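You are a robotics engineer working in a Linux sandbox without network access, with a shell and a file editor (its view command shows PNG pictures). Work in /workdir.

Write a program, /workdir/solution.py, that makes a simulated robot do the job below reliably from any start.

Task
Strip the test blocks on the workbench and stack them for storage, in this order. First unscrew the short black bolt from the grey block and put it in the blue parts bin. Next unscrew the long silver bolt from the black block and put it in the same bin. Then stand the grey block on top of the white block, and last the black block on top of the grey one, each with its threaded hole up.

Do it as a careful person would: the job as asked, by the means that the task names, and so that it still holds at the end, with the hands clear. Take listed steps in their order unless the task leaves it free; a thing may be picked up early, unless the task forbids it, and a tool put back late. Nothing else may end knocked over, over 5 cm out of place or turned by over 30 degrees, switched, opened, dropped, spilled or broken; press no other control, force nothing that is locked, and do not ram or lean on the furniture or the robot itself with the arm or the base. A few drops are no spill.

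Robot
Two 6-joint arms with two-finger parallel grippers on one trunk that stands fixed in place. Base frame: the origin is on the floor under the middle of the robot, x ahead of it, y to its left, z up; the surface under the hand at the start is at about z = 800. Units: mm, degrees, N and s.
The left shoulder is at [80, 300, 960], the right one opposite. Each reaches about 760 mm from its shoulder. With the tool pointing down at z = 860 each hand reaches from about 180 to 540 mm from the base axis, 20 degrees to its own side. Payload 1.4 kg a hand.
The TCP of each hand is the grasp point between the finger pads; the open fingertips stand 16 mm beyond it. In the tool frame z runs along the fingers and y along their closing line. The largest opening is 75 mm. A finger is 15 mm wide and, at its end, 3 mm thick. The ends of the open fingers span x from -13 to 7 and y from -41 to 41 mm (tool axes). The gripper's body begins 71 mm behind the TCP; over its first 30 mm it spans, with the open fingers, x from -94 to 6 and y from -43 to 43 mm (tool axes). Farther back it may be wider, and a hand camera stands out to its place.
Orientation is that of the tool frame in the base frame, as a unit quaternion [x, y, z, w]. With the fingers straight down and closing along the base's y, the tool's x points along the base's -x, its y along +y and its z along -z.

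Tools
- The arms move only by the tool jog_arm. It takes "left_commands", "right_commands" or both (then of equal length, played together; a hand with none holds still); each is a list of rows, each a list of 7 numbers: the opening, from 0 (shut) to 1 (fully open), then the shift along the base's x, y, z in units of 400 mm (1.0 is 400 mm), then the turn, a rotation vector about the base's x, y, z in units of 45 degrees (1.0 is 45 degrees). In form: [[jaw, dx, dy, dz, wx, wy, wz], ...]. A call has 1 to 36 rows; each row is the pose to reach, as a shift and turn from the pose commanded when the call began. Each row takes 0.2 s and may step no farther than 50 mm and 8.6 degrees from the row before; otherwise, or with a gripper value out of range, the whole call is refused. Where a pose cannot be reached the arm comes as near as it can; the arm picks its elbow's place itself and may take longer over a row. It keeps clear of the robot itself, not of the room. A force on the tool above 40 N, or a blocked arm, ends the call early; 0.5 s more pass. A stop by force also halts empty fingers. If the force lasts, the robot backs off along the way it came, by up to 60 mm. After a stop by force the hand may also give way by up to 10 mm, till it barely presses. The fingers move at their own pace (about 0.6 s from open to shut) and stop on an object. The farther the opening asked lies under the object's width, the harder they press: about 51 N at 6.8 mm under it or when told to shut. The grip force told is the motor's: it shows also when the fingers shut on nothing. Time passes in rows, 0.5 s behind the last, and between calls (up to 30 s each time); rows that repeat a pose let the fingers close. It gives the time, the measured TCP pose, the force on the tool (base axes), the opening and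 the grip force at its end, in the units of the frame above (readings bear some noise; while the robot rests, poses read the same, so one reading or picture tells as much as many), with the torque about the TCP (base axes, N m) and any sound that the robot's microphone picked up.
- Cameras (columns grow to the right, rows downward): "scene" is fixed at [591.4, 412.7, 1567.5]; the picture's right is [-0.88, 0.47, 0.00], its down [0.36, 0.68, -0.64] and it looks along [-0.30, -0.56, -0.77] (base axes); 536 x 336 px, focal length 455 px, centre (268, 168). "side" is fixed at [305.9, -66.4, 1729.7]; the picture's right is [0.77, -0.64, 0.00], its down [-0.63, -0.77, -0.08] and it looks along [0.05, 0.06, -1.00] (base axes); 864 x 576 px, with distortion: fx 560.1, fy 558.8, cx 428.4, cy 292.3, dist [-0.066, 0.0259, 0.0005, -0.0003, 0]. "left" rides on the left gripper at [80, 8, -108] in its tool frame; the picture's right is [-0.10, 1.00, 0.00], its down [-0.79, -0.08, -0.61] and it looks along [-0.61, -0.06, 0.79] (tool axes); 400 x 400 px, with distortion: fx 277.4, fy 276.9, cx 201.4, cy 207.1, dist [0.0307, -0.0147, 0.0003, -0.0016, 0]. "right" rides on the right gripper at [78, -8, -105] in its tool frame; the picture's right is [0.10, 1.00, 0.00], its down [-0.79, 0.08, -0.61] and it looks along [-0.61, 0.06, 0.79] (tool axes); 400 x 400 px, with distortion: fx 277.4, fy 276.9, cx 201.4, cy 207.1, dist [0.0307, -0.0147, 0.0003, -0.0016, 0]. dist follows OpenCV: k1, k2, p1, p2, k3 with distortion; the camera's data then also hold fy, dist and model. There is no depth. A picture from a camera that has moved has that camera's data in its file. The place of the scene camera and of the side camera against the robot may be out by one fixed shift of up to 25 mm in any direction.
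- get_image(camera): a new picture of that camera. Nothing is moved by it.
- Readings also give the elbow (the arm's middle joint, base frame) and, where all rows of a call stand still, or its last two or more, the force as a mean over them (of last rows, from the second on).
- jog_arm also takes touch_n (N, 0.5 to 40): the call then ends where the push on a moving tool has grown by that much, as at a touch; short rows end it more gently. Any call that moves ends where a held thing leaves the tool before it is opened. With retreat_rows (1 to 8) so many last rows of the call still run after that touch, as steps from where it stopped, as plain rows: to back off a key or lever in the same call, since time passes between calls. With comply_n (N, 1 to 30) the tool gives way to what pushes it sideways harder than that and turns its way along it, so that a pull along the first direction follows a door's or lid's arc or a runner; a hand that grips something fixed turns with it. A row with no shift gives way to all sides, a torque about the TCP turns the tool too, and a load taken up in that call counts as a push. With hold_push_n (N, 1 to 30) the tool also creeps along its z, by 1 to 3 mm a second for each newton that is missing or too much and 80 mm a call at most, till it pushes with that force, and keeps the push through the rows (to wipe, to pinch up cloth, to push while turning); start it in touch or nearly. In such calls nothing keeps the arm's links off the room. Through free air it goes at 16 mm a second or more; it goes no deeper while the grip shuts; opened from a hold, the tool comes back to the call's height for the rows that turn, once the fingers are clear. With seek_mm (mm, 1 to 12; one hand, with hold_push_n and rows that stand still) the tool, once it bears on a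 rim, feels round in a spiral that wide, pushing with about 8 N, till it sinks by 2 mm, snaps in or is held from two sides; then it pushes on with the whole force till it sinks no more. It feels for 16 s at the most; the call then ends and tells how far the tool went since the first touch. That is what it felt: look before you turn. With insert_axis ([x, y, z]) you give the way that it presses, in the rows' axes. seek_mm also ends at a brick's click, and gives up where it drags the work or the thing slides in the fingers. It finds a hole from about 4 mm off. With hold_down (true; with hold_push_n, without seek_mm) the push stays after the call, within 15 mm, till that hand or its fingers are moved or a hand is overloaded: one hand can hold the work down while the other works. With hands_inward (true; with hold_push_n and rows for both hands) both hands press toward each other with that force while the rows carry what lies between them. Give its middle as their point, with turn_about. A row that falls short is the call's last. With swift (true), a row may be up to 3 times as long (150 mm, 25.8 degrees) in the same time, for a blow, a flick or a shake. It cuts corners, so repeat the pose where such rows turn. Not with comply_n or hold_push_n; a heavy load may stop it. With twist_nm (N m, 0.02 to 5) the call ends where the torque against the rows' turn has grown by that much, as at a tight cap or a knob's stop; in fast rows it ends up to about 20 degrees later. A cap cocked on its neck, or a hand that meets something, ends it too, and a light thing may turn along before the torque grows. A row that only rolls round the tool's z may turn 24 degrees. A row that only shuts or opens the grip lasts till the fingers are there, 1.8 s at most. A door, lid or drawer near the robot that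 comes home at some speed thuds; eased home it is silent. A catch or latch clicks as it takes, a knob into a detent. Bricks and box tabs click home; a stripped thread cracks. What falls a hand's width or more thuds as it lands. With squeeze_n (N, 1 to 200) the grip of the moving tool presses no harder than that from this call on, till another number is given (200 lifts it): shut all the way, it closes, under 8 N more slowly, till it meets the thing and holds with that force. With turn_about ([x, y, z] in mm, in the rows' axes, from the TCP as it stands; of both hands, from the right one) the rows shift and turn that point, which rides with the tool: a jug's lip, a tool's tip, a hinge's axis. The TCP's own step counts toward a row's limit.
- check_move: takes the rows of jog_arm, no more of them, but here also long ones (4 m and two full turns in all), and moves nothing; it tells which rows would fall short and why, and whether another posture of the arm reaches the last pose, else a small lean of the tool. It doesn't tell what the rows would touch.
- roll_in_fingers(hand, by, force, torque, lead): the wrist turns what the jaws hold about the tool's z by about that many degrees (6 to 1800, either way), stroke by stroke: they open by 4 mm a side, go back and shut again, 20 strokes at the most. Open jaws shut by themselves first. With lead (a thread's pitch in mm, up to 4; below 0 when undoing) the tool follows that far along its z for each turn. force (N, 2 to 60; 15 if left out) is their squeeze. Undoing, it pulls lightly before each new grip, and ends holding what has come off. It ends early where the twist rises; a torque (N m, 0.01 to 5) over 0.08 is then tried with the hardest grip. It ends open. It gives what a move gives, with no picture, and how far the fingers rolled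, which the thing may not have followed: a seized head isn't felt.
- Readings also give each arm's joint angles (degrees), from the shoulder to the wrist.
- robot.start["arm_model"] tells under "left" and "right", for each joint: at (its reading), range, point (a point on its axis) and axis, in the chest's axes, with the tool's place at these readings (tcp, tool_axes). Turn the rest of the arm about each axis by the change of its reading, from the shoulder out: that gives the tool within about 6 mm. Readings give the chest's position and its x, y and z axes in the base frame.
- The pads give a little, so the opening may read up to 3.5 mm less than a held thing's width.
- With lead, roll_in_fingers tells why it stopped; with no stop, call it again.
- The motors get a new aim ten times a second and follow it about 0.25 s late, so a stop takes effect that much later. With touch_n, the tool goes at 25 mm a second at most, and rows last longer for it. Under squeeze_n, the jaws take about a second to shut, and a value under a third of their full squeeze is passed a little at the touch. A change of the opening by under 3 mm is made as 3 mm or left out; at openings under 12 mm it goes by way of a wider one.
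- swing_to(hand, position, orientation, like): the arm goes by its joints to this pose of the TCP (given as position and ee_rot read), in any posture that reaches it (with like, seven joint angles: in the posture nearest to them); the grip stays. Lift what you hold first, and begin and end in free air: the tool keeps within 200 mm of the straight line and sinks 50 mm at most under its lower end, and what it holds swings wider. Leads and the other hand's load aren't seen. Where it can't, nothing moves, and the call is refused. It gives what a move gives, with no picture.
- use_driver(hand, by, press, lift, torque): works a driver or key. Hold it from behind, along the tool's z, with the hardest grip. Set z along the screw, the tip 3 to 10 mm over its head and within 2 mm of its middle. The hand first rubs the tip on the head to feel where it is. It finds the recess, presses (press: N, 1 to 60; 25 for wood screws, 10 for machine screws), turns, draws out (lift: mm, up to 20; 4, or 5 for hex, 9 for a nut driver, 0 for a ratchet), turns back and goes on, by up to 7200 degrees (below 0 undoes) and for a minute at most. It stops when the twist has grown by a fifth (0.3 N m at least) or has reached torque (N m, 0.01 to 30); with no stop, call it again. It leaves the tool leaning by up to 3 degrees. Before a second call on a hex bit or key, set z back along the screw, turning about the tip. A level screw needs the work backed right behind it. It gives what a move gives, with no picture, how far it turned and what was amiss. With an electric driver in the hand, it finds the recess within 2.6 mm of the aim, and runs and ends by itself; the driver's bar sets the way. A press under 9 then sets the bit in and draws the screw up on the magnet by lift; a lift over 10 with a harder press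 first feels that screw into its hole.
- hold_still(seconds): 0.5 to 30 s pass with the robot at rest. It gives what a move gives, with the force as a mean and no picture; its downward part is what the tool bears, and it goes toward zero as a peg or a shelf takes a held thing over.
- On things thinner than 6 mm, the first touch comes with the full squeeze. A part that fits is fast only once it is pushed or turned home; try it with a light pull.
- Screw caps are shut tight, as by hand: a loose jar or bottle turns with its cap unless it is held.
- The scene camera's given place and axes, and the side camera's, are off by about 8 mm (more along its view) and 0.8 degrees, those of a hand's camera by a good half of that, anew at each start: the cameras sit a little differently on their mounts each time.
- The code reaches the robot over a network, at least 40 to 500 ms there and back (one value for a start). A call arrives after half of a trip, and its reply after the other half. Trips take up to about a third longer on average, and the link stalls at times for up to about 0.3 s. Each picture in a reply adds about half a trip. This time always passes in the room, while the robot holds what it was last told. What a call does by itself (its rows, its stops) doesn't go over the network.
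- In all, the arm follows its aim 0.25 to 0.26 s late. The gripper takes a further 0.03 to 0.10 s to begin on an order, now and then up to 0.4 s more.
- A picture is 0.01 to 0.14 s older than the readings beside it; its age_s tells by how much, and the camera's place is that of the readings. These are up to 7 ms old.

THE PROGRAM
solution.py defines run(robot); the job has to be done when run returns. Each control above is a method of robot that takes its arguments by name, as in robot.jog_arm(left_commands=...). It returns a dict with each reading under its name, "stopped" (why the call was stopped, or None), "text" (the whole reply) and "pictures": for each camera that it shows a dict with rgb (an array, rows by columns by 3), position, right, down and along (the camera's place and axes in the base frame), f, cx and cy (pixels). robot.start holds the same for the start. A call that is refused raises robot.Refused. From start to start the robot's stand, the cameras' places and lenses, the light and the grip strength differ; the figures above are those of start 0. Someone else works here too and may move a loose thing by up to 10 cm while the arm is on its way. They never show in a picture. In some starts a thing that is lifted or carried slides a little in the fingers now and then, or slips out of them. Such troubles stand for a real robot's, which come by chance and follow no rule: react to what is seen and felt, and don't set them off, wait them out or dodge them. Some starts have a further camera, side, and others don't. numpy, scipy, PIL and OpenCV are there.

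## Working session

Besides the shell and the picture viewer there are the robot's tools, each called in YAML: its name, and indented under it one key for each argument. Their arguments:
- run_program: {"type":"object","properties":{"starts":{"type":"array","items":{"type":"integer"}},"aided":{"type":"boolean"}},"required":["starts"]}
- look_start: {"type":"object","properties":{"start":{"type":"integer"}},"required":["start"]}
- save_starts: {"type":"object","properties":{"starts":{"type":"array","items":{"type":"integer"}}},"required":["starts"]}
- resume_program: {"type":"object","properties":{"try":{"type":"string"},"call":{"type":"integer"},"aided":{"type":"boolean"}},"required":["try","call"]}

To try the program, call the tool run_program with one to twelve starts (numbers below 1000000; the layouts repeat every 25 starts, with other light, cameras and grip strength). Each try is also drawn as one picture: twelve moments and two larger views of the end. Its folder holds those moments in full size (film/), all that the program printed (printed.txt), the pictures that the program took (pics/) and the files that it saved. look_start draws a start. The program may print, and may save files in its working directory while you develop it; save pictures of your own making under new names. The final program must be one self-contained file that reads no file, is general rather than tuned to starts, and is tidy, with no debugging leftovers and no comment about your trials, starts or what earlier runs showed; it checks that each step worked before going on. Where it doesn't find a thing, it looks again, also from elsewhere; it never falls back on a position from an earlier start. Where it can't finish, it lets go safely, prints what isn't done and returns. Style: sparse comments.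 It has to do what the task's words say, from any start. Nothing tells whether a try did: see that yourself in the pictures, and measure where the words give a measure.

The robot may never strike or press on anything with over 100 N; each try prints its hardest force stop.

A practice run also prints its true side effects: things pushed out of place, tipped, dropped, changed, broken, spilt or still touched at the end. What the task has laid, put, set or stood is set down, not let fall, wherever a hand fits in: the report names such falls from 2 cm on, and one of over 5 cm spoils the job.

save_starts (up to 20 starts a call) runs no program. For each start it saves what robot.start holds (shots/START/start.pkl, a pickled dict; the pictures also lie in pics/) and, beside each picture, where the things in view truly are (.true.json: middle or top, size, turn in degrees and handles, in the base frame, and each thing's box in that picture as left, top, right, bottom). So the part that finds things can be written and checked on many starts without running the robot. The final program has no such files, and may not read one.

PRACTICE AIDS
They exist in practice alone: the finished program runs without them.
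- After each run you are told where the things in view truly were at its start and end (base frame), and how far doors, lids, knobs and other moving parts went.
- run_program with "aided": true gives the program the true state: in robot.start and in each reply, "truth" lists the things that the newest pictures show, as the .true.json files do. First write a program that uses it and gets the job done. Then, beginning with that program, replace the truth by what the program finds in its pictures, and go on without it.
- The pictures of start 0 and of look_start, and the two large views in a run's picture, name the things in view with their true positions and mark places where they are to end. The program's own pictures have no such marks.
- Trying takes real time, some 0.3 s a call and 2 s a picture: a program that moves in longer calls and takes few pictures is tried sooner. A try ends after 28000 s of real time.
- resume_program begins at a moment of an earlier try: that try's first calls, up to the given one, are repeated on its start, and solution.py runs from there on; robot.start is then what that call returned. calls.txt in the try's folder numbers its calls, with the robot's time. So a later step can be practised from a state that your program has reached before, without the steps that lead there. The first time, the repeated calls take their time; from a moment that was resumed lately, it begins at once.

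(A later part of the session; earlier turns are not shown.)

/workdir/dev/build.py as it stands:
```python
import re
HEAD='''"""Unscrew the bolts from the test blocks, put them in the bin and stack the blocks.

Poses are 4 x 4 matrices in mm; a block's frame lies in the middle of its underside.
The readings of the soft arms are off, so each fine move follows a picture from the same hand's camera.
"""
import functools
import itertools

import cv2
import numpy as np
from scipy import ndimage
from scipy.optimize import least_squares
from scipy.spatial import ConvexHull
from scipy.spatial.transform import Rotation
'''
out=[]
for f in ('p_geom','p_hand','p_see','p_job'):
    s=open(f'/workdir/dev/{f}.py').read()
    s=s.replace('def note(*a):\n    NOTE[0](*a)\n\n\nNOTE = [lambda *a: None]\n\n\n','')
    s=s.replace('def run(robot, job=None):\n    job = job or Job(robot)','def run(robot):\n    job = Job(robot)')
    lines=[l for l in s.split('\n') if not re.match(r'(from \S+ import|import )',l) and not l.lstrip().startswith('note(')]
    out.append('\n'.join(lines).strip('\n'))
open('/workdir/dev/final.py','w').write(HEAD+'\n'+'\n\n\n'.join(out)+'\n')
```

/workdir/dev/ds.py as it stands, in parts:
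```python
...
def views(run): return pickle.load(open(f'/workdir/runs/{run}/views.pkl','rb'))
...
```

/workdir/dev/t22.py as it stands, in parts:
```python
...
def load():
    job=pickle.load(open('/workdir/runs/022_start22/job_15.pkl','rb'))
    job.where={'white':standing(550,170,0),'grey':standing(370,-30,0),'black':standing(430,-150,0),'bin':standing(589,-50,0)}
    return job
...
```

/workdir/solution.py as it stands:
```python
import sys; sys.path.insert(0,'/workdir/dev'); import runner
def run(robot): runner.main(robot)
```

```bash
cd /workdir/dev && python build.py && cp final.py ../solution.py && cp final.py final_v3.py && diff final_v2.py final.py; awk 'length>120' final.py | wc -l; python -m pyflakes final.py 2>&1 | head; grep -n "open(\|pickle\|truth\|note(" final.py
```

```text
150a151,155
>     def bend(self, q):
>         if q is None:
>             return 0.0
>         return np.degrees(np.arctan2(*self.links[1]) - np.arctan2(*self.links[0])) + q[2] - self.at[2]
> 
155,156c160
<         bend = np.degrees(np.arctan2(*self.links[1]) - np.arctan2(*self.links[0])) + q[2] - self.at[2]
<         return float(min((q - self.limits[:, 0]).min(), (self.limits[:, 1] - q).min(), bend - 10))
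---
>         return float(min((q - self.limits[:, 0]).min(), (self.limits[:, 1] - q).min(), self.bend(q) - 10))
302c306
<     def follow(self, curve, step, turn, **options):
---
>     def follow(self, curve, step, turn, rows=1):
305c309
<         for n in range(1, 400):
---
>         for n in range(rows, 400):
311c315
<                 return self.play(origin, path, **options)
---
>                 return self.play(origin, path)
313c317
<     def line(self, T, step=25.0, turn=7.0, **options):
---
>     def line(self, T, step=25.0, turn=7.0):
316c320,322
<         return self.follow(lambda s: pose(rot(w * s) @ A[:3, :3], A[:3, 3] + d * s), step, turn, **options)
---
>         bends = [self.chain.bend(self.chain.inverse(P)) for P in (A, T)]
>         rows = 1 + int(np.ptp(bends) / 2.5) if min(bends) < 30 else 1  # a nearly stretched arm swings if hurried
>         return self.follow(lambda s: pose(rot(w * s) @ A[:3, :3], A[:3, 3] + d * s), step, turn, rows)
356c362,363
<             if lags[-1] > 13 and lags[-1] - lags[-3] > 1.3 * step:
---
>             steady = all(-step < lost < 1.7 * step for lost in np.diff(lags[-4:]))
>             if steady and lags[-1] > 13 and lags[-1] - lags[-3] > 1.3 * step:
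1329c1336
<             if best and liking + 26 < best[0]:
---
>             if best and liking + 31 < best[0]:
1335c1342
<                 score = liking + min(margin, 10) + 2 * min(room, 8)
---
>                 score = liking + 0.6 * min(margin, 25) + 2 * min(room, 8)
1467c1474
<         return seen.T if seen and seen.score > 0.5 and seen.shown > 0.55 else None
---
>         return seen.T if seen and seen.score > 0.5 and seen.shown > (0.4 if seen.score > 0.8 else 0.55) else None
1492,1493c1499,1500
<             hand.move(hand.eased(self.way_in(B @ local, distance), distance / 4), 15, 2.0, 2)
<         hand.move(shifted(B @ local, [0, 0, 6]), 10, 2.0, 2)
---
>             hand.move(hand.eased(self.way_in(B @ local, distance), 4 + distance / 6), 15, 2.0, 2)
>         hand.move(shifted(hand.eased(B @ local, 5), [0, 0, 6]), 10, 2.0, 2)
0
python3.13: No module named pyflakes
```

run_program:
  starts: [764000,775001,786002,797003,808004,819005,830006,841007,852008,863011,874012,885021]

```text
start 764000: the program ran to its end; ended at 732 s after 353 calls; force stops 0; side effects: none; picture: runs/039_start764000/film.png
truly, at the start (base frame, mm): test block middle [380.0, 0.0, 834.0], turned -90.0 degrees; short bolt middle [372.0, -18.0, 870.0], turned -90.0 degrees; parts bin middle [539.0, -100.0, 838.0], turned -90.0 degrees; test block middle [380.0, -200.0, 834.0], turned -90.0 degrees; long bolt middle [372.0, -218.0, 880.0], turned -90.0 degrees; test block middle [500.0, 120.0, 834.0], turned -90.0 degrees; dowel pin middle [522.0, -679.0, 831.0], turned -90.0 degrees
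truly, at the end (base frame, mm): test block middle [505.0, 120.0, 901.0], turned 1.0 degrees; short bolt middle [559.0, -104.0, 808.0], turned 91.0 degrees; parts bin middle [540.0, -100.0, 838.0], turned -90.0 degrees; test block middle [506.0, 117.0, 968.0], turned -90.0 degrees; long bolt middle [515.0, -102.0, 807.0], turned 90.0 degrees; test block middle [500.0, 120.0, 834.0], turned -90.0 degrees; dowel pin middle [522.0, -679.0, 831.0], turned -90.0 degrees; dowel pin middle [522.0, -707.0, 831.0], turned -90.0 degrees
truly, parts that move: vise release button slides from 0 (shut) to 6 (open) mm: -0 at the start, -0 to -0 on the way, -0 at the end; vise handle turns from 0 (shut) to 360 (open) degrees: 0 at the start, 0 to 0 on the way, 0 at the end; vise jaw slides from 0 (shut) to 97 (open) mm: 61.6 at the start, 61.6 to 61.6 on the way, 61.6 at the end
Done.

start 775001: the program ran to its end; ended at 792 s after 404 calls; force stops 0; side effects: none; picture: runs/039_start775001/film.png
truly, at the start (base frame, mm): test block middle [430.0, 0.0, 834.0], turned -90.0 degrees; short bolt middle [422.0, -18.0, 870.0], turned -90.0 degrees; parts bin middle [589.0, -100.0, 838.0], turned -90.0 degrees; test block middle [430.0, -200.0, 834.0], turned -90.0 degrees; long bolt middle [422.0, -218.0, 880.0], turned -90.0 degrees; test block middle [550.0, 120.0, 834.0], turned -90.0 degrees; dowel pin middle [572.0, -679.0, 831.0], turned -90.0 degrees; dowel pin middle [572.0, -707.0, 831.0], turned -90.0 degrees
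truly, at the end (base frame, mm): test block middle [549.0, 120.0, 900.0], turned 0.0 degrees; short bolt middle [576.0, -116.0, 808.0], turned 101.0 degrees; parts bin middle [590.0, -100.0, 838.0], turned -90.0 degrees; test block middle [550.0, 117.0, 967.0], turned -91.0 degrees; long bolt middle [601.0, -74.0, 807.0], turned -39.0 degrees; test block middle [550.0, 120.0, 834.0], turned -90.0 degrees
truly, parts that move: bench scale tare button slides from 0 (shut) to 2 (open) mm: -0 at the start, -0 to -0 on the way, -0 at the end; vise jaw slides from 0 (shut) to 97 (open) mm: 61.6 at the start, 61.6 to 61.6 on the way, 61.6 at the end; vise release button slides from 0 (shut) to 6 (open) mm: -0 at the start, -0 to -0 on the way, -0 at the end; vise handle turns from 0 (shut) to 360 (open) degrees: 0 at the start, 0 to 0 on the way, 0 at the end
Done.

start 786002: the program ran to its end; ended at 844 s after 430 calls; force stops 0; side effects: none; picture: runs/039_start786002/film.png
truly, at the start (base frame, mm): test block middle [430.0, 50.0, 834.0], turned -90.0 degrees; short bolt middle [422.0, 32.0, 870.0], turned -90.0 degrees; parts bin middle [589.0, -50.0, 838.0], turned -90.0 degrees; test block middle [430.0, -150.0, 834.0], turned -90.0 degrees; long bolt middle [422.0, -168.0, 880.0], turned -90.0 degrees; test block middle [550.0, 170.0, 834.0], turned -90.0 degrees; dowel pin middle [572.0, -629.0, 831.0], turned -90.0 degrees; pin rack middle [572.0, -685.0, 811.0], turned -90.0 degrees
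truly, at the end (base frame, mm): test block middle [551.0, 170.0, 901.0], turned -1.0 degrees; short bolt middle [598.0, -37.0, 808.0], turned -177.0 degrees; parts bin middle [585.0, -51.0, 838.0], turned -90.0 degrees; test block middle [548.0, 167.0, 967.0], turned -95.0 degrees; long bolt middle [559.0, -60.0, 807.0], turned 78.0 degrees; test block middle [550.0, 170.0, 834.0], turned -90.0 degrees; dowel pin middle [572.0, -629.0, 831.0], turned -90.0 degrees; dowel pin middle [572.0, -657.0, 831.0], turned -90.0 degrees
truly, parts that move: vise release button slides from 0 (shut) to 6 (open) mm: -0 at the start, -0 to -0 on the way, -0 at the end; vise handle turns from 0 (shut) to 360 (open) degrees: 0 at the start, 0 to 0 on the way, 0 at the end; vise jaw slides from 0 (shut) to 97 (open) mm: 61.6 at the start, 61.6 to 61.6 on the way, 61.6 at the end
Trouble while stacking the black block: stopped in row 10 (left hand): the held thing left the tool; the commanded pose is now the measured one
Done.

start 797003: the program ran to its end; ended at 771 s after 356 calls; force stops 0; side effects: none; picture: runs/039_start797003/film.png
truly, at the start (base frame, mm): test block middle [380.0, 0.0, 834.0], turned -90.0 degrees; short bolt middle [372.0, -18.0, 870.0], turned -90.0 degrees; parts bin middle [539.0, -100.0, 838.0], turned -90.0 degrees; test block middle [380.0, -200.0, 834.0], turned -90.0 degrees; long bolt middle [372.0, -218.0, 880.0], turned -90.0 degrees; test block middle [500.0, 120.0, 834.0], turned -90.0 degrees; dowel pin middle [522.0, -679.0, 831.0], turned -90.0 degrees
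truly, at the end (base frame, mm): test block middle [503.0, 119.0, 901.0], turned 1.0 degrees; short bolt middle [548.0, -105.0, 807.0], turned 80.0 degrees; parts bin middle [541.0, -100.0, 838.0], turned -90.0 degrees; test block middle [502.0, 116.0, 967.0], turned -89.0 degrees; long bolt middle [550.0, -103.0, 813.0], turned 92.0 degrees; test block middle [500.0, 120.0, 834.0], turned -90.0 degrees; dowel pin middle [522.0, -679.0, 831.0], turned -90.0 degrees; dowel pin middle [522.0, -707.0, 831.0], turned -90.0 degrees
truly, parts that move: vise release button slides from 0 (shut) to 6 (open) mm: -0 at the start, -0 to -0 on the way, -0 at the end; vise handle turns from 0 (shut) to 360 (open) degrees: 0 at the start, 0 to 0 on the way, 0 at the end; vise jaw slides from 0 (shut) to 97 (open) mm: 61.6 at the start, 61.6 to 61.6 on the way, 61.6 at the end
Done.

start 808004: the program ran to its end; ended at 847 s after 407 calls; force stops 0; side effects: none; picture: runs/039_start808004/film.png
truly, at the start (base frame, mm): test block middle [430.0, 0.0, 834.0], turned -90.0 degrees; short bolt middle [422.0, -18.0, 870.0], turned -90.0 degrees; parts bin middle [589.0, -100.0, 838.0], turned -90.0 degrees; test block middle [430.0, -200.0, 834.0], turned -90.0 degrees; long bolt middle [422.0, -218.0, 880.0], turned -90.0 degrees; test block middle [550.0, 120.0, 834.0], turned -90.0 degrees; dowel pin middle [572.0, -679.0, 831.0], turned -90.0 degrees; dowel pin middle [572.0, -707.0, 831.0], turned -90.0 degrees
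truly, at the end (base frame, mm): test block middle [551.0, 118.0, 901.0], turned -1.0 degrees; short bolt middle [573.0, -115.0, 808.0], turned 96.0 degrees; parts bin middle [592.0, -99.0, 838.0], turned -90.0 degrees; test block middle [551.0, 114.0, 967.0], turned -2.0 degrees; long bolt middle [588.0, -87.0, 807.0], turned 78.0 degrees; test block middle [550.0, 120.0, 834.0], turned -90.0 degrees
truly, parts that move: bench scale tare button slides from 0 (shut) to 2 (open) mm: -0 at the start, -0 to -0 on the way, -0 at the end; vise release button slides from 0 (shut) to 6 (open) mm: -0 at the start, -0 to -0 on the way, -0 at the end; vise handle turns from 0 (shut) to 360 (open) degrees: 0 at the start, 0 to 0 on the way, 0 at the end; vise jaw slides from 0 (shut) to 97 (open) mm: 61.6 at the start, 61.6 to 61.6 on the way, 61.6 at the end
Done.

start 819005: the program ran to its end; ended at 902 s after 432 calls; force stops 0; side effects: none; picture: runs/039_start819005/film.png
truly, at the start (base frame, mm): test block middle [430.0, 50.0, 834.0], turned -90.0 degrees; short bolt middle [422.0, 32.0, 870.0], turned -90.0 degrees; parts bin middle [589.0, -50.0, 838.0], turned -90.0 degrees; test block middle [430.0, -150.0, 834.0], turned -90.0 degrees; long bolt middle [422.0, -168.0, 880.0], turned -90.0 degrees; test block middle [550.0, 170.0, 834.0], turned -90.0 degrees; dowel pin middle [572.0, -629.0, 831.0], turned -90.0 degrees; dowel pin middle [572.0, -657.0, 831.0], turned -90.0 degrees; dowel pin middle [572.0, -685.0, 831.0], turned -90.0 degrees; pin rack middle [572.0, -685.0, 811.0], turned -90.0 degrees
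truly, at the end (base frame, mm): test block middle [552.0, 171.0, 901.0], turned 0.0 degrees; short bolt middle [575.0, -58.0, 808.0], turned -74.0 degrees; parts bin middle [591.0, -50.0, 838.0], turned -90.0 degrees; test block middle [552.0, 167.0, 967.0], turned 0.0 degrees; long bolt middle [568.0, -45.0, 807.0], turned 86.0 degrees; test block middle [550.0, 170.0, 834.0], turned -90.0 degrees; dowel pin middle [572.0, -629.0, 831.0], turned -90.0 degrees; dowel pin middle [572.0, -657.0, 831.0], turned -90.0 degrees
truly, parts that move: vise release button slides from 0 (shut) to 6 (open) mm: -0 at the start, -0 to -0 on the way, -0 at the end; vise handle turns from 0 (shut) to 360 (open) degrees: 0 at the start, 0 to 0 on the way, 0 at the end; vise jaw slides from 0 (shut) to 97 (open) mm: 61.6 at the start, 61.6 to 61.6 on the way, 61.6 at the end
Done.

start 830006: the program ran to its end; ended at 751 s after 372 calls; force stops 0; side effects: none; picture: runs/039_start830006/film.png
truly, at the start (base frame, mm): test block middle [380.0, 0.0, 834.0], turned -90.0 degrees; short bolt middle [372.0, -18.0, 870.0], turned -90.0 degrees; parts bin middle [539.0, -100.0, 838.0], turned -90.0 degrees; test block middle [380.0, -200.0, 834.0], turned -90.0 degrees; long bolt middle [372.0, -218.0, 880.0], turned -90.0 degrees; test block middle [500.0, 120.0, 834.0], turned -90.0 degrees; dowel pin middle [522.0, -679.0, 831.0], turned -90.0 degrees; dowel pin middle [522.0, -707.0, 831.0], turned -90.0 degrees
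truly, at the end (base frame, mm): test block middle [502.0, 120.0, 901.0], turned 1.0 degrees; short bolt middle [550.0, -110.0, 808.0], turned 87.0 degrees; parts bin middle [543.0, -99.0, 838.0], turned -90.0 degrees; test block middle [501.0, 115.0, 967.0], turned 0.0 degrees; long bolt middle [541.0, -83.0, 807.0], turned 77.0 degrees; test block middle [500.0, 120.0, 834.0], turned -90.0 degrees; dowel pin middle [522.0, -679.0, 831.0], turned -90.0 degrees; dowel pin middle [522.0, -707.0, 831.0], turned -90.0 degrees
truly, parts that move: vise release button slides from 0 (shut) to 6 (open) mm: -0 at the start, -0 to -0 on the way, -0 at the end; vise handle turns from 0 (shut) to 360 (open) degrees: 0 at the start, 0 to 0 on the way, 0 at the end; vise jaw slides from 0 (shut) to 97 (open) mm: 61.6 at the start, 61.6 to 61.6 on the way, 61.6 at the end
Done.

start 841007: the program ran to its end; ended at 897 s after 410 calls; force stops 0; side effects: none; picture: runs/039_start841007/film.png
truly, at the start (base frame, mm): test block middle [430.0, 0.0, 834.0], turned -90.0 degrees; short bolt middle [422.0, -18.0, 870.0], turned -90.0 degrees; parts bin middle [589.0, -100.0, 838.0], turned -90.0 degrees; test block middle [430.0, -200.0, 834.0], turned -90.0 degrees; long bolt middle [422.0, -218.0, 880.0], turned -90.0 degrees; test block middle [550.0, 120.0, 834.0], turned -90.0 degrees; dowel pin middle [572.0, -679.0, 831.0], turned -90.0 degrees; dowel pin middle [572.0, -707.0, 831.0], turned -90.0 degrees
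truly, at the end (base frame, mm): test block middle [549.0, 121.0, 900.0], turned 88.0 degrees; short bolt middle [574.0, -93.0, 808.0], turned 83.0 degrees; parts bin middle [592.0, -99.0, 838.0], turned -90.0 degrees; test block middle [550.0, 122.0, 967.0], turned -1.0 degrees; long bolt middle [579.0, -108.0, 807.0], turned -179.0 degrees; test block middle [550.0, 120.0, 834.0], turned -90.0 degrees
truly, parts that move: vise release button slides from 0 (shut) to 6 (open) mm: -0 at the start, -0 to -0 on the way, -0 at the end; vise handle turns from 0 (shut) to 360 (open) degrees: 0 at the start, 0 to 0 on the way, 0 at the end; vise jaw slides from 0 (shut) to 97 (open) mm: 61.6 at the start, 61.6 to 61.6 on the way, 61.6 at the end
Done.

start 852008: the program ran to its end; ended at 768 s after 391 calls; force stops 0; side effects: none; picture: runs/039_start852008/film.png
truly, at the start (base frame, mm): test block middle [430.0, 50.0, 834.0], turned -90.0 degrees; short bolt middle [422.0, 32.0, 870.0], turned -90.0 degrees; parts bin middle [589.0, -50.0, 838.0], turned -90.0 degrees; test block middle [430.0, -150.0, 834.0], turned -90.0 degrees; long bolt middle [422.0, -168.0, 880.0], turned -90.0 degrees; test block middle [550.0, 170.0, 834.0], turned -90.0 degrees; dowel pin middle [572.0, -629.0, 831.0], turned -90.0 degrees; pin rack middle [572.0, -685.0, 811.0], turned -90.0 degrees
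truly, at the end (base frame, mm): test block middle [552.0, 170.0, 901.0], turned 0.0 degrees; short bolt middle [558.0, -47.0, 808.0], turned -84.0 degrees; parts bin middle [584.0, -52.0, 838.0], turned -89.0 degrees; test block middle [550.0, 168.0, 967.0], turned -1.0 degrees; long bolt middle [561.0, -69.0, 807.0], turned 157.0 degrees; test block middle [550.0, 170.0, 834.0], turned -90.0 degrees; dowel pin middle [572.0, -629.0, 831.0], turned -90.0 degrees; dowel pin middle [572.0, -657.0, 831.0], turned -90.0 degrees
truly, parts that move: vise release button slides from 0 (shut) to 6 (open) mm: -0 at the start, -0 to -0 on the way, -0 at the end; vise handle turns from 0 (shut) to 360 (open) degrees: 0 at the start, 0 to 0 on the way, 0 at the end; vise jaw slides from 0 (shut) to 97 (open) mm: 61.6 at the start, 61.6 to 61.6 on the way, 61.6 at the end
Done.

start 863011: the program ran to its end; ended at 786 s after 425 calls; force stops 0; side effects: none; picture: runs/039_start863011/film.png
truly, at the start (base frame, mm): test block middle [430.0, 50.0, 834.0], turned -90.0 degrees; short bolt middle [422.0, 32.0, 870.0], turned -90.0 degrees; parts bin middle [589.0, -50.0, 838.0], turned -90.0 degrees; test block middle [430.0, -150.0, 834.0], turned -90.0 degrees; long bolt middle [422.0, -168.0, 880.0], turned -90.0 degrees; test block middle [550.0, 170.0, 834.0], turned -90.0 degrees
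truly, at the end (base frame, mm): test block middle [551.0, 172.0, 900.0], turned 1.0 degrees; short bolt middle [579.0, -49.0, 808.0], turned -76.0 degrees; parts bin middle [593.0, -48.0, 838.0], turned -90.0 degrees; test block middle [548.0, 169.0, 967.0], turned 0.0 degrees; long bolt middle [567.0, -81.0, 807.0], turned 85.0 degrees; test block middle [550.0, 170.0, 834.0], turned -90.0 degrees; dowel pin middle [572.0, -629.0, 831.0], turned -90.0 degrees; dowel pin middle [572.0, -657.0, 831.0], turned -90.0 degrees
truly, parts that move: vise release button slides from 0 (shut) to 6 (open) mm: -0 at the start, -0 to -0 on the way, -0 at the end; vise handle turns from 0 (shut) to 360 (open) degrees: 0 at the start, 0 to 0 on the way, 0 at the end; vise jaw slides from 0 (shut) to 97 (open) mm: 61.6 at the start, 61.6 to 61.6 on the way, 61.6 at the end
Done.

start 874012: the program ran to its end; ended at 791 s after 424 calls; force stops 0; side effects: none; picture: runs/039_start874012/film.png
truly, at the start (base frame, mm): test block middle [430.0, 0.0, 834.0], turned -90.0 degrees; short bolt middle [422.0, -18.0, 870.0], turned -90.0 degrees; parts bin middle [589.0, -100.0, 838.0], turned -90.0 degrees; test block middle [430.0, -200.0, 834.0], turned -90.0 degrees; long bolt middle [422.0, -218.0, 880.0], turned -90.0 degrees; test block middle [550.0, 120.0, 834.0], turned -90.0 degrees
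truly, at the end (base frame, mm): test block middle [550.0, 120.0, 900.0], turned 0.0 degrees; short bolt middle [573.0, -96.0, 808.0], turned -158.0 degrees; parts bin middle [593.0, -99.0, 838.0], turned -90.0 degrees; test block middle [551.0, 117.0, 967.0], turned -92.0 degrees; long bolt middle [604.0, -127.0, 807.0], turned 30.0 degrees; test block middle [550.0, 120.0, 834.0], turned -90.0 degrees
truly, parts that move: vise release button slides from 0 (shut) to 6 (open) mm: -0 at the start, -0 to -0 on the way, -0 at the end; vise handle turns from 0 (shut) to 360 (open) degrees: 0 at the start, 0 to 0 on the way, 0 at the end; vise jaw slides from 0 (shut) to 97 (open) mm: 61.6 at the start, 61.6 to 61.6 on the way, 61.6 at the end
Done.

start 885021: the program ran to its end; ended at 853 s after 395 calls; force stops 0; side effects: none; picture: runs/039_start885021/film.png
truly, at the start (base frame, mm): test block middle [430.0, 50.0, 834.0], turned -90.0 degrees; short bolt middle [422.0, 32.0, 870.0], turned -90.0 degrees; parts bin middle [589.0, -50.0, 838.0], turned -90.0 degrees; test block middle [430.0, -150.0, 834.0], turned -90.0 degrees; long bolt middle [422.0, -168.0, 880.0], turned -90.0 degrees; test block middle [550.0, 170.0, 834.0], turned -90.0 degrees; dowel pin middle [572.0, -629.0, 831.0], turned -90.0 degrees; pin rack middle [572.0, -685.0, 811.0], turned -90.0 degrees
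truly, at the end (base frame, mm): test block middle [554.0, 169.0, 901.0], turned -1.0 degrees; short bolt middle [567.0, -49.0, 808.0], turned -174.0 degrees; parts bin middle [590.0, -49.0, 838.0], turned -90.0 degrees; test block middle [549.0, 167.0, 967.0], turned -91.0 degrees; long bolt middle [576.0, -67.0, 807.0], turned 14.0 degrees; test block middle [550.0, 170.0, 834.0], turned -90.0 degrees; dowel pin middle [572.0, -629.0, 831.0], turned -90.0 degrees
truly, parts that move: vise release button slides from 0 (shut) to 6 (open) mm: -0 at the start, -0 to -0 on the way, -0 at the end; vise handle turns from 0 (shut) to 360 (open) degrees: 0 at the start, 0 to 0 on the way, 0 at the end; vise jaw slides from 0 (shut) to 97 (open) mm: 61.6 at the start, 61.6 to 61.6 on the way, 61.6 at the end
Done.
```

run_program:
  starts: [896009,901010,907013,913014,919015,925016,931017,937018,943019,949020,955022,961023]

```text
start 896009: the program ran to its end; ended at 799 s after 394 calls; force stops 0; side effects: none; picture: runs/040_start896009/film.png
truly, at the start (base frame, mm): test block middle [380.0, 0.0, 834.0], turned -90.0 degrees; short bolt middle [372.0, -18.0, 870.0], turned -90.0 degrees; parts bin middle [539.0, -100.0, 838.0], turned -90.0 degrees; test block middle [380.0, -200.0, 834.0], turned -90.0 degrees; long bolt middle [372.0, -218.0, 880.0], turned -90.0 degrees; test block middle [500.0, 120.0, 834.0], turned -90.0 degrees
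truly, at the end (base frame, mm): test block middle [505.0, 118.0, 901.0], turned 0.0 degrees; short bolt middle [524.0, -99.0, 808.0], turned -169.0 degrees; parts bin middle [541.0, -99.0, 838.0], turned -90.0 degrees; test block middle [505.0, 113.0, 967.0], turned 0.0 degrees; long bolt middle [521.0, -65.0, 807.0], turned -90.0 degrees; test block middle [500.0, 120.0, 834.0], turned -90.0 degrees; dowel pin middle [522.0, -679.0, 831.0], turned -90.0 degrees; dowel pin middle [522.0, -707.0, 831.0], turned -90.0 degrees
truly, parts that move: vise release button slides from 0 (shut) to 6 (open) mm: -0 at the start, -0 to -0 on the way, -0 at the end; vise handle turns from 0 (shut) to 360 (open) degrees: 0 at the start, 0 to 0 on the way, 0 at the end; vise jaw slides from 0 (shut) to 97 (open) mm: 61.6 at the start, 61.6 to 61.6 on the way, 61.6 at the end
Done.

start 901010: the program ran to its end; ended at 795 s after 414 calls; force stops 0; side effects: none; picture: runs/040_start901010/film.png
truly, at the start (base frame, mm): test block middle [430.0, 0.0, 834.0], turned -90.0 degrees; short bolt middle [422.0, -18.0, 870.0], turned -90.0 degrees; parts bin middle [589.0, -100.0, 838.0], turned -90.0 degrees; test block middle [430.0, -200.0, 834.0], turned -90.0 degrees; long bolt middle [422.0, -218.0, 880.0], turned -90.0 degrees; test block middle [550.0, 120.0, 834.0], turned -90.0 degrees; dowel pin middle [572.0, -679.0, 831.0], turned -90.0 degrees
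truly, at the end (base frame, mm): test block middle [550.0, 122.0, 900.0], turned 1.0 degrees; short bolt middle [574.0, -90.0, 808.0], turned -77.0 degrees; parts bin middle [594.0, -99.0, 838.0], turned -90.0 degrees; test block middle [548.0, 119.0, 967.0], turned 2.0 degrees; long bolt middle [605.0, -117.0, 807.0], turned 132.0 degrees; test block middle [550.0, 120.0, 834.0], turned -90.0 degrees
truly, parts that move: vise release button slides from 0 (shut) to 6 (open) mm: -0 at the start, -0 to -0 on the way, -0 at the end; vise handle turns from 0 (shut) to 360 (open) degrees: 0 at the start, 0 to 0 on the way, 0 at the end; vise jaw slides from 0 (shut) to 97 (open) mm: 61.6 at the start, 61.6 to 61.6 on the way, 61.6 at the end
Done.

start 907013: the program ran to its end; ended at 816 s after 408 calls; force stops 0; side effects: none; picture: runs/040_start907013/film.png
truly, at the start (base frame, mm): test block middle [430.0, 50.0, 834.0], turned -90.0 degrees; short bolt middle [422.0, 32.0, 870.0], turned -90.0 degrees; parts bin middle [589.0, -50.0, 838.0], turned -90.0 degrees; test block middle [430.0, -150.0, 834.0], turned -90.0 degrees; long bolt middle [422.0, -168.0, 880.0], turned -90.0 degrees; test block middle [550.0, 170.0, 834.0], turned -90.0 degrees; dowel pin middle [572.0, -629.0, 831.0], turned -90.0 degrees; pin rack middle [572.0, -685.0, 811.0], turned -90.0 degrees
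truly, at the end (base frame, mm): test block middle [555.0, 170.0, 901.0], turned 0.0 degrees; short bolt middle [566.0, -58.0, 808.0], turned 101.0 degrees; parts bin middle [590.0, -50.0, 838.0], turned -90.0 degrees; test block middle [553.0, 171.0, 968.0], turned -88.0 degrees; long bolt middle [572.0, -40.0, 807.0], turned -98.0 degrees; test block middle [550.0, 170.0, 834.0], turned -90.0 degrees; dowel pin middle [572.0, -629.0, 831.0], turned -90.0 degrees; dowel pin middle [572.0, -657.0, 831.0], turned -90.0 degrees
truly, parts that move: vise release button slides from 0 (shut) to 6 (open) mm: -0 at the start, -0 to -0 on the way, -0 at the end; vise jaw slides from 0 (shut) to 97 (open) mm: 61.6 at the start, 61.6 to 61.6 on the way, 61.6 at the end; vise handle turns from 0 (shut) to 360 (open) degrees: 0 at the start, 0 to 0 on the way, 0 at the end
Done.

start 913014: the program ran to its end; ended at 885 s after 446 calls; force stops 0; side effects: none; picture: runs/040_start913014/film.png
truly, at the start (base frame, mm): test block middle [430.0, 0.0, 834.0], turned -90.0 degrees; short bolt middle [422.0, -18.0, 870.0], turned -90.0 degrees; parts bin middle [589.0, -100.0, 838.0], turned -90.0 degrees; test block middle [430.0, -200.0, 834.0], turned -90.0 degrees; long bolt middle [422.0, -218.0, 880.0], turned -90.0 degrees; test block middle [550.0, 120.0, 834.0], turned -90.0 degrees; dowel pin middle [572.0, -679.0, 831.0], turned -90.0 degrees; dowel pin middle [572.0, -707.0, 831.0], turned -90.0 degrees
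truly, at the end (base frame, mm): test block middle [553.0, 119.0, 901.0], turned 0.0 degrees; short bolt middle [582.0, -106.0, 808.0], turned 0.0 degrees; parts bin middle [590.0, -100.0, 838.0], turned -90.0 degrees; test block middle [553.0, 115.0, 967.0], turned -92.0 degrees; long bolt middle [585.0, -62.0, 807.0], turned 88.0 degrees; test block middle [550.0, 120.0, 834.0], turned -90.0 degrees
truly, parts that move: vise release button slides from 0 (shut) to 6 (open) mm: -0 at the start, -0 to -0 on the way, -0 at the end; vise handle turns from 0 (shut) to 360 (open) degrees: 0 at the start, 0 to 0 on the way, 0 at the end; vise jaw slides from 0 (shut) to 97 (open) mm: 61.6 at the start, 61.6 to 61.6 on the way, 61.6 at the end
Done.

start 919015: the program ran to its end; ended at 766 s after 392 calls; force stops 0; side effects: long bolt was let fall 3 cm into its place; picture: runs/040_start919015/film.png
truly, at the start (base frame, mm): test block middle [430.0, 50.0, 834.0], turned -90.0 degrees; short bolt middle [422.0, 32.0, 870.0], turned -90.0 degrees; parts bin middle [589.0, -50.0, 838.0], turned -90.0 degrees; test block middle [430.0, -150.0, 834.0], turned -90.0 degrees; long bolt middle [422.0, -168.0, 880.0], turned -90.0 degrees; test block middle [550.0, 170.0, 834.0], turned -90.0 degrees; dowel pin middle [572.0, -629.0, 831.0], turned -90.0 degrees; dowel pin middle [572.0, -657.0, 831.0], turned -90.0 degrees; dowel pin middle [572.0, -685.0, 831.0], turned -90.0 degrees; pin rack middle [572.0, -685.0, 811.0], turned -90.0 degrees
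truly, at the end (base frame, mm): test block middle [552.0, 171.0, 901.0], turned 1.0 degrees; short bolt middle [574.0, -43.0, 808.0], turned -100.0 degrees; parts bin middle [590.0, -50.0, 838.0], turned -90.0 degrees; test block middle [547.0, 169.0, 967.0], turned -91.0 degrees; long bolt middle [581.0, -86.0, 807.0], turned 85.0 degrees; test block middle [550.0, 170.0, 834.0], turned -90.0 degrees; dowel pin middle [572.0, -629.0, 831.0], turned -90.0 degrees; dowel pin middle [572.0, -657.0, 831.0], turned -90.0 degrees
truly, parts that move: vise release button slides from 0 (shut) to 6 (open) mm: -0 at the start, -0 to -0 on the way, -0 at the end; vise handle turns from 0 (shut) to 360 (open) degrees: 0 at the start, 0 to 0 on the way, 0 at the end; vise jaw slides from 0 (shut) to 97 (open) mm: 61.6 at the start, 61.6 to 61.6 on the way, 61.6 at the end
Done.

start 925016: the program ran to its end; ended at 849 s after 413 calls; force stops 0; side effects: none; picture: runs/040_start925016/film.png
truly, at the start (base frame, mm): test block middle [430.0, 0.0, 834.0], turned -90.0 degrees; short bolt middle [422.0, -18.0, 870.0], turned -90.0 degrees; parts bin middle [589.0, -100.0, 838.0], turned -90.0 degrees; test block middle [430.0, -200.0, 834.0], turned -90.0 degrees; long bolt middle [422.0, -218.0, 880.0], turned -90.0 degrees; test block middle [550.0, 120.0, 834.0], turned -90.0 degrees; dowel pin middle [572.0, -679.0, 831.0], turned -90.0 degrees
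truly, at the end (base frame, mm): test block middle [553.0, 121.0, 901.0], turned 1.0 degrees; short bolt middle [582.0, -106.0, 808.0], turned 80.0 degrees; parts bin middle [591.0, -99.0, 838.0], turned -90.0 degrees; test block middle [554.0, 119.0, 968.0], turned 2.0 degrees; long bolt middle [587.0, -90.0, 807.0], turned 79.0 degrees; test block middle [550.0, 120.0, 834.0], turned -90.0 degrees
truly, parts that move: vise release button slides from 0 (shut) to 6 (open) mm: -0 at the start, -0 to -0 on the way, -0 at the end; vise jaw slides from 0 (shut) to 97 (open) mm: 61.6 at the start, 61.6 to 61.6 on the way, 61.6 at the end; vise handle turns from 0 (shut) to 360 (open) degrees: 0 at the start, 0 to 0 on the way, 0 at the end
Done.

start 931017: the program ran to its end; ended at 763 s after 405 calls; force stops 0; side effects: none; picture: runs/040_start931017/film.png
truly, at the start (base frame, mm): test block middle [430.0, 50.0, 834.0], turned -90.0 degrees; short bolt middle [422.0, 32.0, 870.0], turned -90.0 degrees; parts bin middle [589.0, -50.0, 838.0], turned -90.0 degrees; test block middle [430.0, -150.0, 834.0], turned -90.0 degrees; long bolt middle [422.0, -168.0, 880.0], turned -90.0 degrees; test block middle [550.0, 170.0, 834.0], turned -90.0 degrees; dowel pin middle [572.0, -629.0, 831.0], turned -90.0 degrees; dowel pin middle [572.0, -657.0, 831.0], turned -90.0 degrees; pin rack middle [572.0, -685.0, 811.0], turned -90.0 degrees
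truly, at the end (base frame, mm): test block middle [554.0, 171.0, 901.0], turned 0.0 degrees; short bolt middle [568.0, -59.0, 808.0], turned 97.0 degrees; parts bin middle [590.0, -49.0, 838.0], turned -90.0 degrees; test block middle [550.0, 169.0, 967.0], turned -90.0 degrees; long bolt middle [576.0, -23.0, 807.0], turned 166.0 degrees; test block middle [550.0, 170.0, 834.0], turned -90.0 degrees; dowel pin middle [572.0, -629.0, 831.0], turned -90.0 degrees; dowel pin middle [572.0, -657.0, 831.0], turned -90.0 degrees
truly, parts that move: vise release button slides from 0 (shut) to 6 (open) mm: -0 at the start, -0 to -0 on the way, -0 at the end; vise handle turns from 0 (shut) to 360 (open) degrees: 0 at the start, 0 to 0 on the way, 0 at the end; vise jaw slides from 0 (shut) to 97 (open) mm: 61.6 at the start, 61.6 to 61.6 on the way, 61.6 at the end
Done.

start 937018: the program ran to its end; ended at 801 s after 460 calls; force stops 0; side effects: none; picture: runs/040_start937018/film.png
truly, at the start (base frame, mm): test block middle [430.0, 50.0, 834.0], turned -90.0 degrees; short bolt middle [422.0, 32.0, 870.0], turned -90.0 degrees; parts bin middle [589.0, -50.0, 838.0], turned -90.0 degrees; test block middle [430.0, -150.0, 834.0], turned -90.0 degrees; long bolt middle [422.0, -168.0, 880.0], turned -90.0 degrees; test block middle [550.0, 170.0, 834.0], turned -90.0 degrees; dowel pin middle [572.0, -629.0, 831.0], turned -90.0 degrees; dowel pin middle [572.0, -657.0, 831.0], turned -90.0 degrees; pin rack middle [572.0, -685.0, 811.0], turned -90.0 degrees
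truly, at the end (base frame, mm): test block middle [552.0, 171.0, 901.0], turned 90.0 degrees; short bolt middle [568.0, -45.0, 808.0], turned 2.0 degrees; parts bin middle [590.0, -50.0, 838.0], turned -90.0 degrees; test block middle [551.0, 169.0, 967.0], turned 1.0 degrees; long bolt middle [566.0, -67.0, 807.0], turned -88.0 degrees; test block middle [550.0, 170.0, 834.0], turned -90.0 degrees; dowel pin middle [572.0, -629.0, 831.0], turned -90.0 degrees; dowel pin middle [572.0, -657.0, 831.0], turned -90.0 degrees
truly, parts that move: vise release button slides from 0 (shut) to 6 (open) mm: -0 at the start, -0 to -0 on the way, -0 at the end; vise handle turns from 0 (shut) to 360 (open) degrees: 0 at the start, 0 to 0 on the way, 0 at the end; vise jaw slides from 0 (shut) to 97 (open) mm: 61.6 at the start, 61.6 to 61.6 on the way, 61.6 at the end
Done.

start 943019: the program ran to its end; ended at 776 s after 427 calls; force stops 0; side effects: none; picture: runs/040_start943019/film.png
truly, at the start (base frame, mm): test block middle [430.0, 50.0, 834.0], turned -90.0 degrees; short bolt middle [422.0, 32.0, 870.0], turned -90.0 degrees; parts bin middle [589.0, -50.0, 838.0], turned -90.0 degrees; test block middle [430.0, -150.0, 834.0], turned -90.0 degrees; long bolt middle [422.0, -168.0, 880.0], turned -90.0 degrees; test block middle [550.0, 170.0, 834.0], turned -90.0 degrees
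truly, at the end (base frame, mm): test block middle [551.0, 171.0, 901.0], turned 0.0 degrees; short bolt middle [562.0, -56.0, 808.0], turned -92.0 degrees; parts bin middle [583.0, -52.0, 838.0], turned -90.0 degrees; test block middle [553.0, 168.0, 967.0], turned -1.0 degrees; long bolt middle [566.0, -32.0, 807.0], turned 17.0 degrees; test block middle [550.0, 170.0, 834.0], turned -90.0 degrees; dowel pin middle [572.0, -629.0, 831.0], turned -90.0 degrees; dowel pin middle [572.0, -657.0, 831.0], turned -90.0 degrees
truly, parts that move: vise release button slides from 0 (shut) to 6 (open) mm: -0 at the start, -0 to -0 on the way, -0 at the end; vise handle turns from 0 (shut) to 360 (open) degrees: 0 at the start, 0 to 0 on the way, 0 at the end; vise jaw slides from 0 (shut) to 97 (open) mm: 61.6 at the start, 61.6 to 61.6 on the way, 61.6 at the end
Done.

start 949020: the program ran to its end; ended at 756 s after 394 calls; force stops 0; side effects: none; picture: runs/040_start949020/film.png
truly, at the start (base frame, mm): test block middle [430.0, 50.0, 834.0], turned -90.0 degrees; short bolt middle [422.0, 32.0, 870.0], turned -90.0 degrees; parts bin middle [589.0, -50.0, 838.0], turned -90.0 degrees; test block middle [430.0, -150.0, 834.0], turned -90.0 degrees; long bolt middle [422.0, -168.0, 880.0], turned -90.0 degrees; test block middle [550.0, 170.0, 834.0], turned -90.0 degrees
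truly, at the end (base frame, mm): test block middle [551.0, 169.0, 901.0], turned 0.0 degrees; short bolt middle [564.0, -42.0, 808.0], turned 171.0 degrees; parts bin middle [587.0, -50.0, 838.0], turned -90.0 degrees; test block middle [545.0, 166.0, 967.0], turned -90.0 degrees; long bolt middle [565.0, -54.0, 807.0], turned 174.0 degrees; test block middle [550.0, 170.0, 834.0], turned -90.0 degrees; dowel pin middle [572.0, -629.0, 831.0], turned -90.0 degrees
truly, parts that move: vise release button slides from 0 (shut) to 6 (open) mm: -0 at the start, -0 to -0 on the way, -0 at the end; vise handle turns from 0 (shut) to 360 (open) degrees: 0 at the start, 0 to 0 on the way, 0 at the end; vise jaw slides from 0 (shut) to 97 (open) mm: 61.6 at the start, 61.6 to 61.6 on the way, 61.6 at the end
Done.

start 955022: the program ran to its end; ended at 765 s after 418 calls; force stops 0; side effects: none; picture: runs/040_start955022/film.png
truly, at the start (base frame, mm): test block middle [430.0, 50.0, 834.0], turned -90.0 degrees; short bolt middle [422.0, 32.0, 870.0], turned -90.0 degrees; parts bin middle [589.0, -50.0, 838.0], turned -90.0 degrees; test block middle [430.0, -150.0, 834.0], turned -90.0 degrees; long bolt middle [422.0, -168.0, 880.0], turned -90.0 degrees; test block middle [550.0, 170.0, 834.0], turned -90.0 degrees
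truly, at the end (base frame, mm): test block middle [553.0, 171.0, 901.0], turned 0.0 degrees; short bolt middle [552.0, -44.0, 808.0], turned -148.0 degrees; parts bin middle [588.0, -50.0, 838.0], turned -90.0 degrees; test block middle [550.0, 168.0, 967.0], turned -3.0 degrees; long bolt middle [564.0, -27.0, 807.0], turned 0.0 degrees; test block middle [550.0, 170.0, 834.0], turned -90.0 degrees; dowel pin middle [572.0, -629.0, 831.0], turned -90.0 degrees; dowel pin middle [572.0, -657.0, 831.0], turned -90.0 degrees
truly, parts that move: vise release button slides from 0 (shut) to 6 (open) mm: -0 at the start, -0 to -0 on the way, -0 at the end; vise handle turns from 0 (shut) to 360 (open) degrees: 0 at the start, 0 to 0 on the way, 0 at the end; vise jaw slides from 0 (shut) to 97 (open) mm: 61.6 at the start, 61.6 to 61.6 on the way, 61.6 at the end
Done.

start 961023: the program ran to its end; ended at 740 s after 394 calls; force stops 0; side effects: none; picture: runs/040_start961023/film.png
truly, at the start (base frame, mm): test block middle [430.0, 50.0, 834.0], turned -90.0 degrees; short bolt middle [422.0, 32.0, 870.0], turned -90.0 degrees; parts bin middle [589.0, -50.0, 838.0], turned -90.0 degrees; test block middle [430.0, -150.0, 834.0], turned -90.0 degrees; long bolt middle [422.0, -168.0, 880.0], turned -90.0 degrees; test block middle [550.0, 170.0, 834.0], turned -90.0 degrees
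truly, at the end (base frame, mm): test block middle [554.0, 169.0, 901.0], turned 0.0 degrees; short bolt middle [566.0, -64.0, 808.0], turned 126.0 degrees; parts bin middle [590.0, -50.0, 838.0], turned -90.0 degrees; test block middle [555.0, 166.0, 967.0], turned -2.0 degrees; long bolt middle [579.0, -18.0, 807.0], turned 168.0 degrees; test block middle [550.0, 170.0, 834.0], turned -90.0 degrees; dowel pin middle [572.0, -629.0, 831.0], turned -90.0 degrees; dowel pin middle [572.0, -657.0, 831.0], turned -90.0 degrees
truly, parts that move: vise release button slides from 0 (shut) to 6 (open) mm: -0 at the start, -0 to -0 on the way, -0 at the end; vise handle turns from 0 (shut) to 360 (open) degrees: 0 at the start, 0 to 0 on the way, 0 at the end; vise jaw slides from 0 (shut) to 97 (open) mm: 61.6 at the start, 61.6 to 61.6 on the way, 61.6 at the end
Done.
```

```bash
cd /workdir/runs/038_start20 && n=$(grep "\] release" notes.txt | tail -1 | sed 's/^\[\([0-9]*\).*/\1/'); grep -n -E "\] (drop|bin|release) " notes.txt | cut -c1-170; awk -v n=$n '$1>=n-14 && $1<=n+3' trace.txt | cut -c1-150; cd ../040_start919015; python - <<'E'
import glob,cv2,numpy as np,json,pickle
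ps=sorted(glob.glob('pics/*_right.png'))[-3:]
ims=[]
for p in ps:
    im=cv2.imread(p); j=json.load(open(p[:-3]+'json'))
    cv2.putText(im,p[5:-4]+' '+str(np.round(j['position']).astype(int).tolist()),(3,14),0,0.45,(0,255,255),1); ims.append(im)
V=[v for v in pickle.load(open('../038_start20/views.pkl','rb')) if v['hand']=='right'][-3:]
cv2.imwrite('/workdir/m.png',np.vstack([np.hstack(ims),np.hstack([v['rgb'][...,::-1] for v in V])]))
print(ps)
E
grep -n "" calls.txt | sed -n 275,305p | cut -d: -f2 | tr '\n' ';'
```

```text
76:[152 327s v31] drop [-15.   0.  33.] 30.00 0
79:[154 334s v32] bin [584.4 -62.6 795.1] -4.98 [ 2.1 -1.6] 0.89 0.94
81:[157 336s v33] bin [586.2 -60.9 796.3] -5.05 [ 3.8 -1. ] 0.81 0.87
83:[167 348s v33] release short[579,-51,817]y145t34 parts[590,-50,838]y-90t0
85:[170 352s v34] bin [584.9 -60.3 797.1] -4.89 [ 2.4 -0.8] 0.87 0.91
132:[274 599s v57] drop [-44.5   0.   61.4] 30.00 12
135:[276 604s v58] bin [581.6 -63.4 794. ] -4.65 [ 2.1 -1. ] 0.84 1.00
137:[279 606s v59] bin [584.8 -64.3 794.4] -5.03 [ 3.2 -0.8] 0.79 0.89
139:[292 621s v59] release short[586,-50,808]y95t89 parts[590,-50,838]y-90t0 long[558,-49,835]y145t34
141:[295 625s v60] bin [582.5 -64.5 797.7] -4.76 [ 1.9 -0.5] 0.89 0.88
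278 606.5 right 1 [ 0.2 -2.1 -6. ] -> [521.4, -60.1, 912.0] [-2.9, -1.3, -0.2] 9.9 [29.6, 44.2, 0.0, 60.0, 51.9, 104.4, 31.4]
280 608.2 right 4 [ 17.2  -0.7 -37.1] -> [537.6, -60.4, 871.4] [-9.8, -5.0, -1.5] 9.9 [28.5, 51.0, 0.0, 56.7, 49.8, 103.7, 30.5]
281 609.0 right 1 [ 1.  -0.4  3.5] -> [538.4, -60.8, 872.6] [-2.0, -0.9, 0.1] 9.9 [28.6, 50.9, 0.0, 56.7, 49.7, 104.1, 30.7]
282 609.7 right 1 [ 0.2 -0.   2.3] -> [538.7, -61.0, 872.7] [-2.7, -1.2, -0.6] 9.9 [28.5, 50.9, 0.0, 56.7, 49.7, 104.0, 30.8]
283 610.5 right 1 [ 5.3 -0.2 -8.5] -> [543.1, -60.3, 870.1] [-8.3, -5.1, 0.1] 9.9 [28.4, 51.4, 0.0, 56.5, 48.7, 104.0, 30.8]
284 611.3 right 1 [ 0.9 -0.9 -5.9] -> [546.0, -60.8, 865.7] [-12.0, -5.6, -1.2] 9.9 [28.1, 52.1, 0.0, 56.3, 48.0, 103.9, 30.6]
285 612.2 right 1 [-2.  -0.4 -1.5] -> [544.7, -61.2, 862.3] [5.6, 3.2, 1.9] 9.9 [28.2, 52.5, 0.0, 56.2, 48.2, 104.0, 30.3]
286 613.2 right 2 [ 0.  0. -4.] -> [544.5, -61.8, 859.3] [1.1, 1.5, 1.8] 9.9 [28.2, 52.5, 0.0, 56.9, 47.6, 104.0, 30.3]
287 614.4 right 3 [ 0.1  0.4 -4. ] -> [544.2, -61.8, 856.2] [0.4, 0.0, 0.9] 9.9 [28.2, 52.5, 0.0, 57.6, 46.9, 104.0, 30.3]
288 615.5 right 3 [ 0.4  0.4 -4. ] -> [544.9, -61.2, 853.3] [-6.7, -2.8, 1.7] 9.9 [28.2, 52.7, 0.0, 58.0, 46.2, 104.0, 30.3]
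289 616.7 right 3 [-0.1  0.  -4. ] -> [546.2, -60.6, 852.3] [-0.8, -1.0, 2.9] 9.9 [28.2, 52.7, 0.0, 58.2, 45.5, 104.0, 30.3]
290 617.9 right 3 [-1.  -0.4 -4. ] -> [549.4, -59.1, 851.1] [3.1, 1.2, 3.5] 9.9 [28.2, 52.6, 0.0, 58.9, 43.9, 104.0, 30.3]
291 619.2 right 4 [-2.7 -1.2 -4. ] -> [550.5, -58.5, 850.2] [4.3, 4.0, 4.2] 9.9 [28.2, 51.8, 0.0, 60.9, 41.7, 104.0, 30.3]
292 620.6 right 4 [-2.7 -1.3 -4. ] -> [550.2, -58.8, 849.0] [3.8, 3.6, 4.2] 9.9 [28.2, 51.0, 0.0, 62.8, 39.8, 104.0, 30.3]
293 621.8 right 2 [0. 0. 0.] -> [546.3, -60.5, 844.6] [0.1, 0.7, 1.9] 22.0 [28.2, 51.1, 0.0, 63.5, 40.1, 104.1, 30.3]
294 624.6 right 11 [-36.    1.7 118.1] -> [502.7, -65.0, 938.5] [10.0, 3.9, 0.3] 22.0 [30.0, 45.0, 0.0, 51.6, 64.3, 104.1, 32.2]
['pics/316_right.png', 'pics/320_right.png', 'pics/337_right.png']
275 630.2 s jog_arm;276 630.3 s get_image;277 631.8 s jog_arm;278 632.6 s jog_arm;279 633.4 s jog_arm;280 634.5 s jog_arm;281 635.3 s jog_arm;282 636.2 s jog_arm;283 637.2 s jog_arm;284 638.4 s jog_arm;285 639.6 s jog_arm;286 640.8 s jog_arm;287 642.0 s jog_arm;288 643.3 s jog_arm;289 644.5 s jog_arm;290 646.0 s jog_arm;291 647.4 s jog_arm;292 650.2 s jog_arm;293 650.3 s get_image;294 654.7 s jog_arm;295 658.0 s jog_arm;296 658.1 s get_image;297 661.3 s jog_arm;298 661.4 s get_image;299 665.7 s jog_arm;300 665.8 s get_image;301 667.4 s jog_arm;302 668.2 s jog_arm;303 669.0 s jog_arm;304 669.8 s jog_arm;305 669.9 s get_image;
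```

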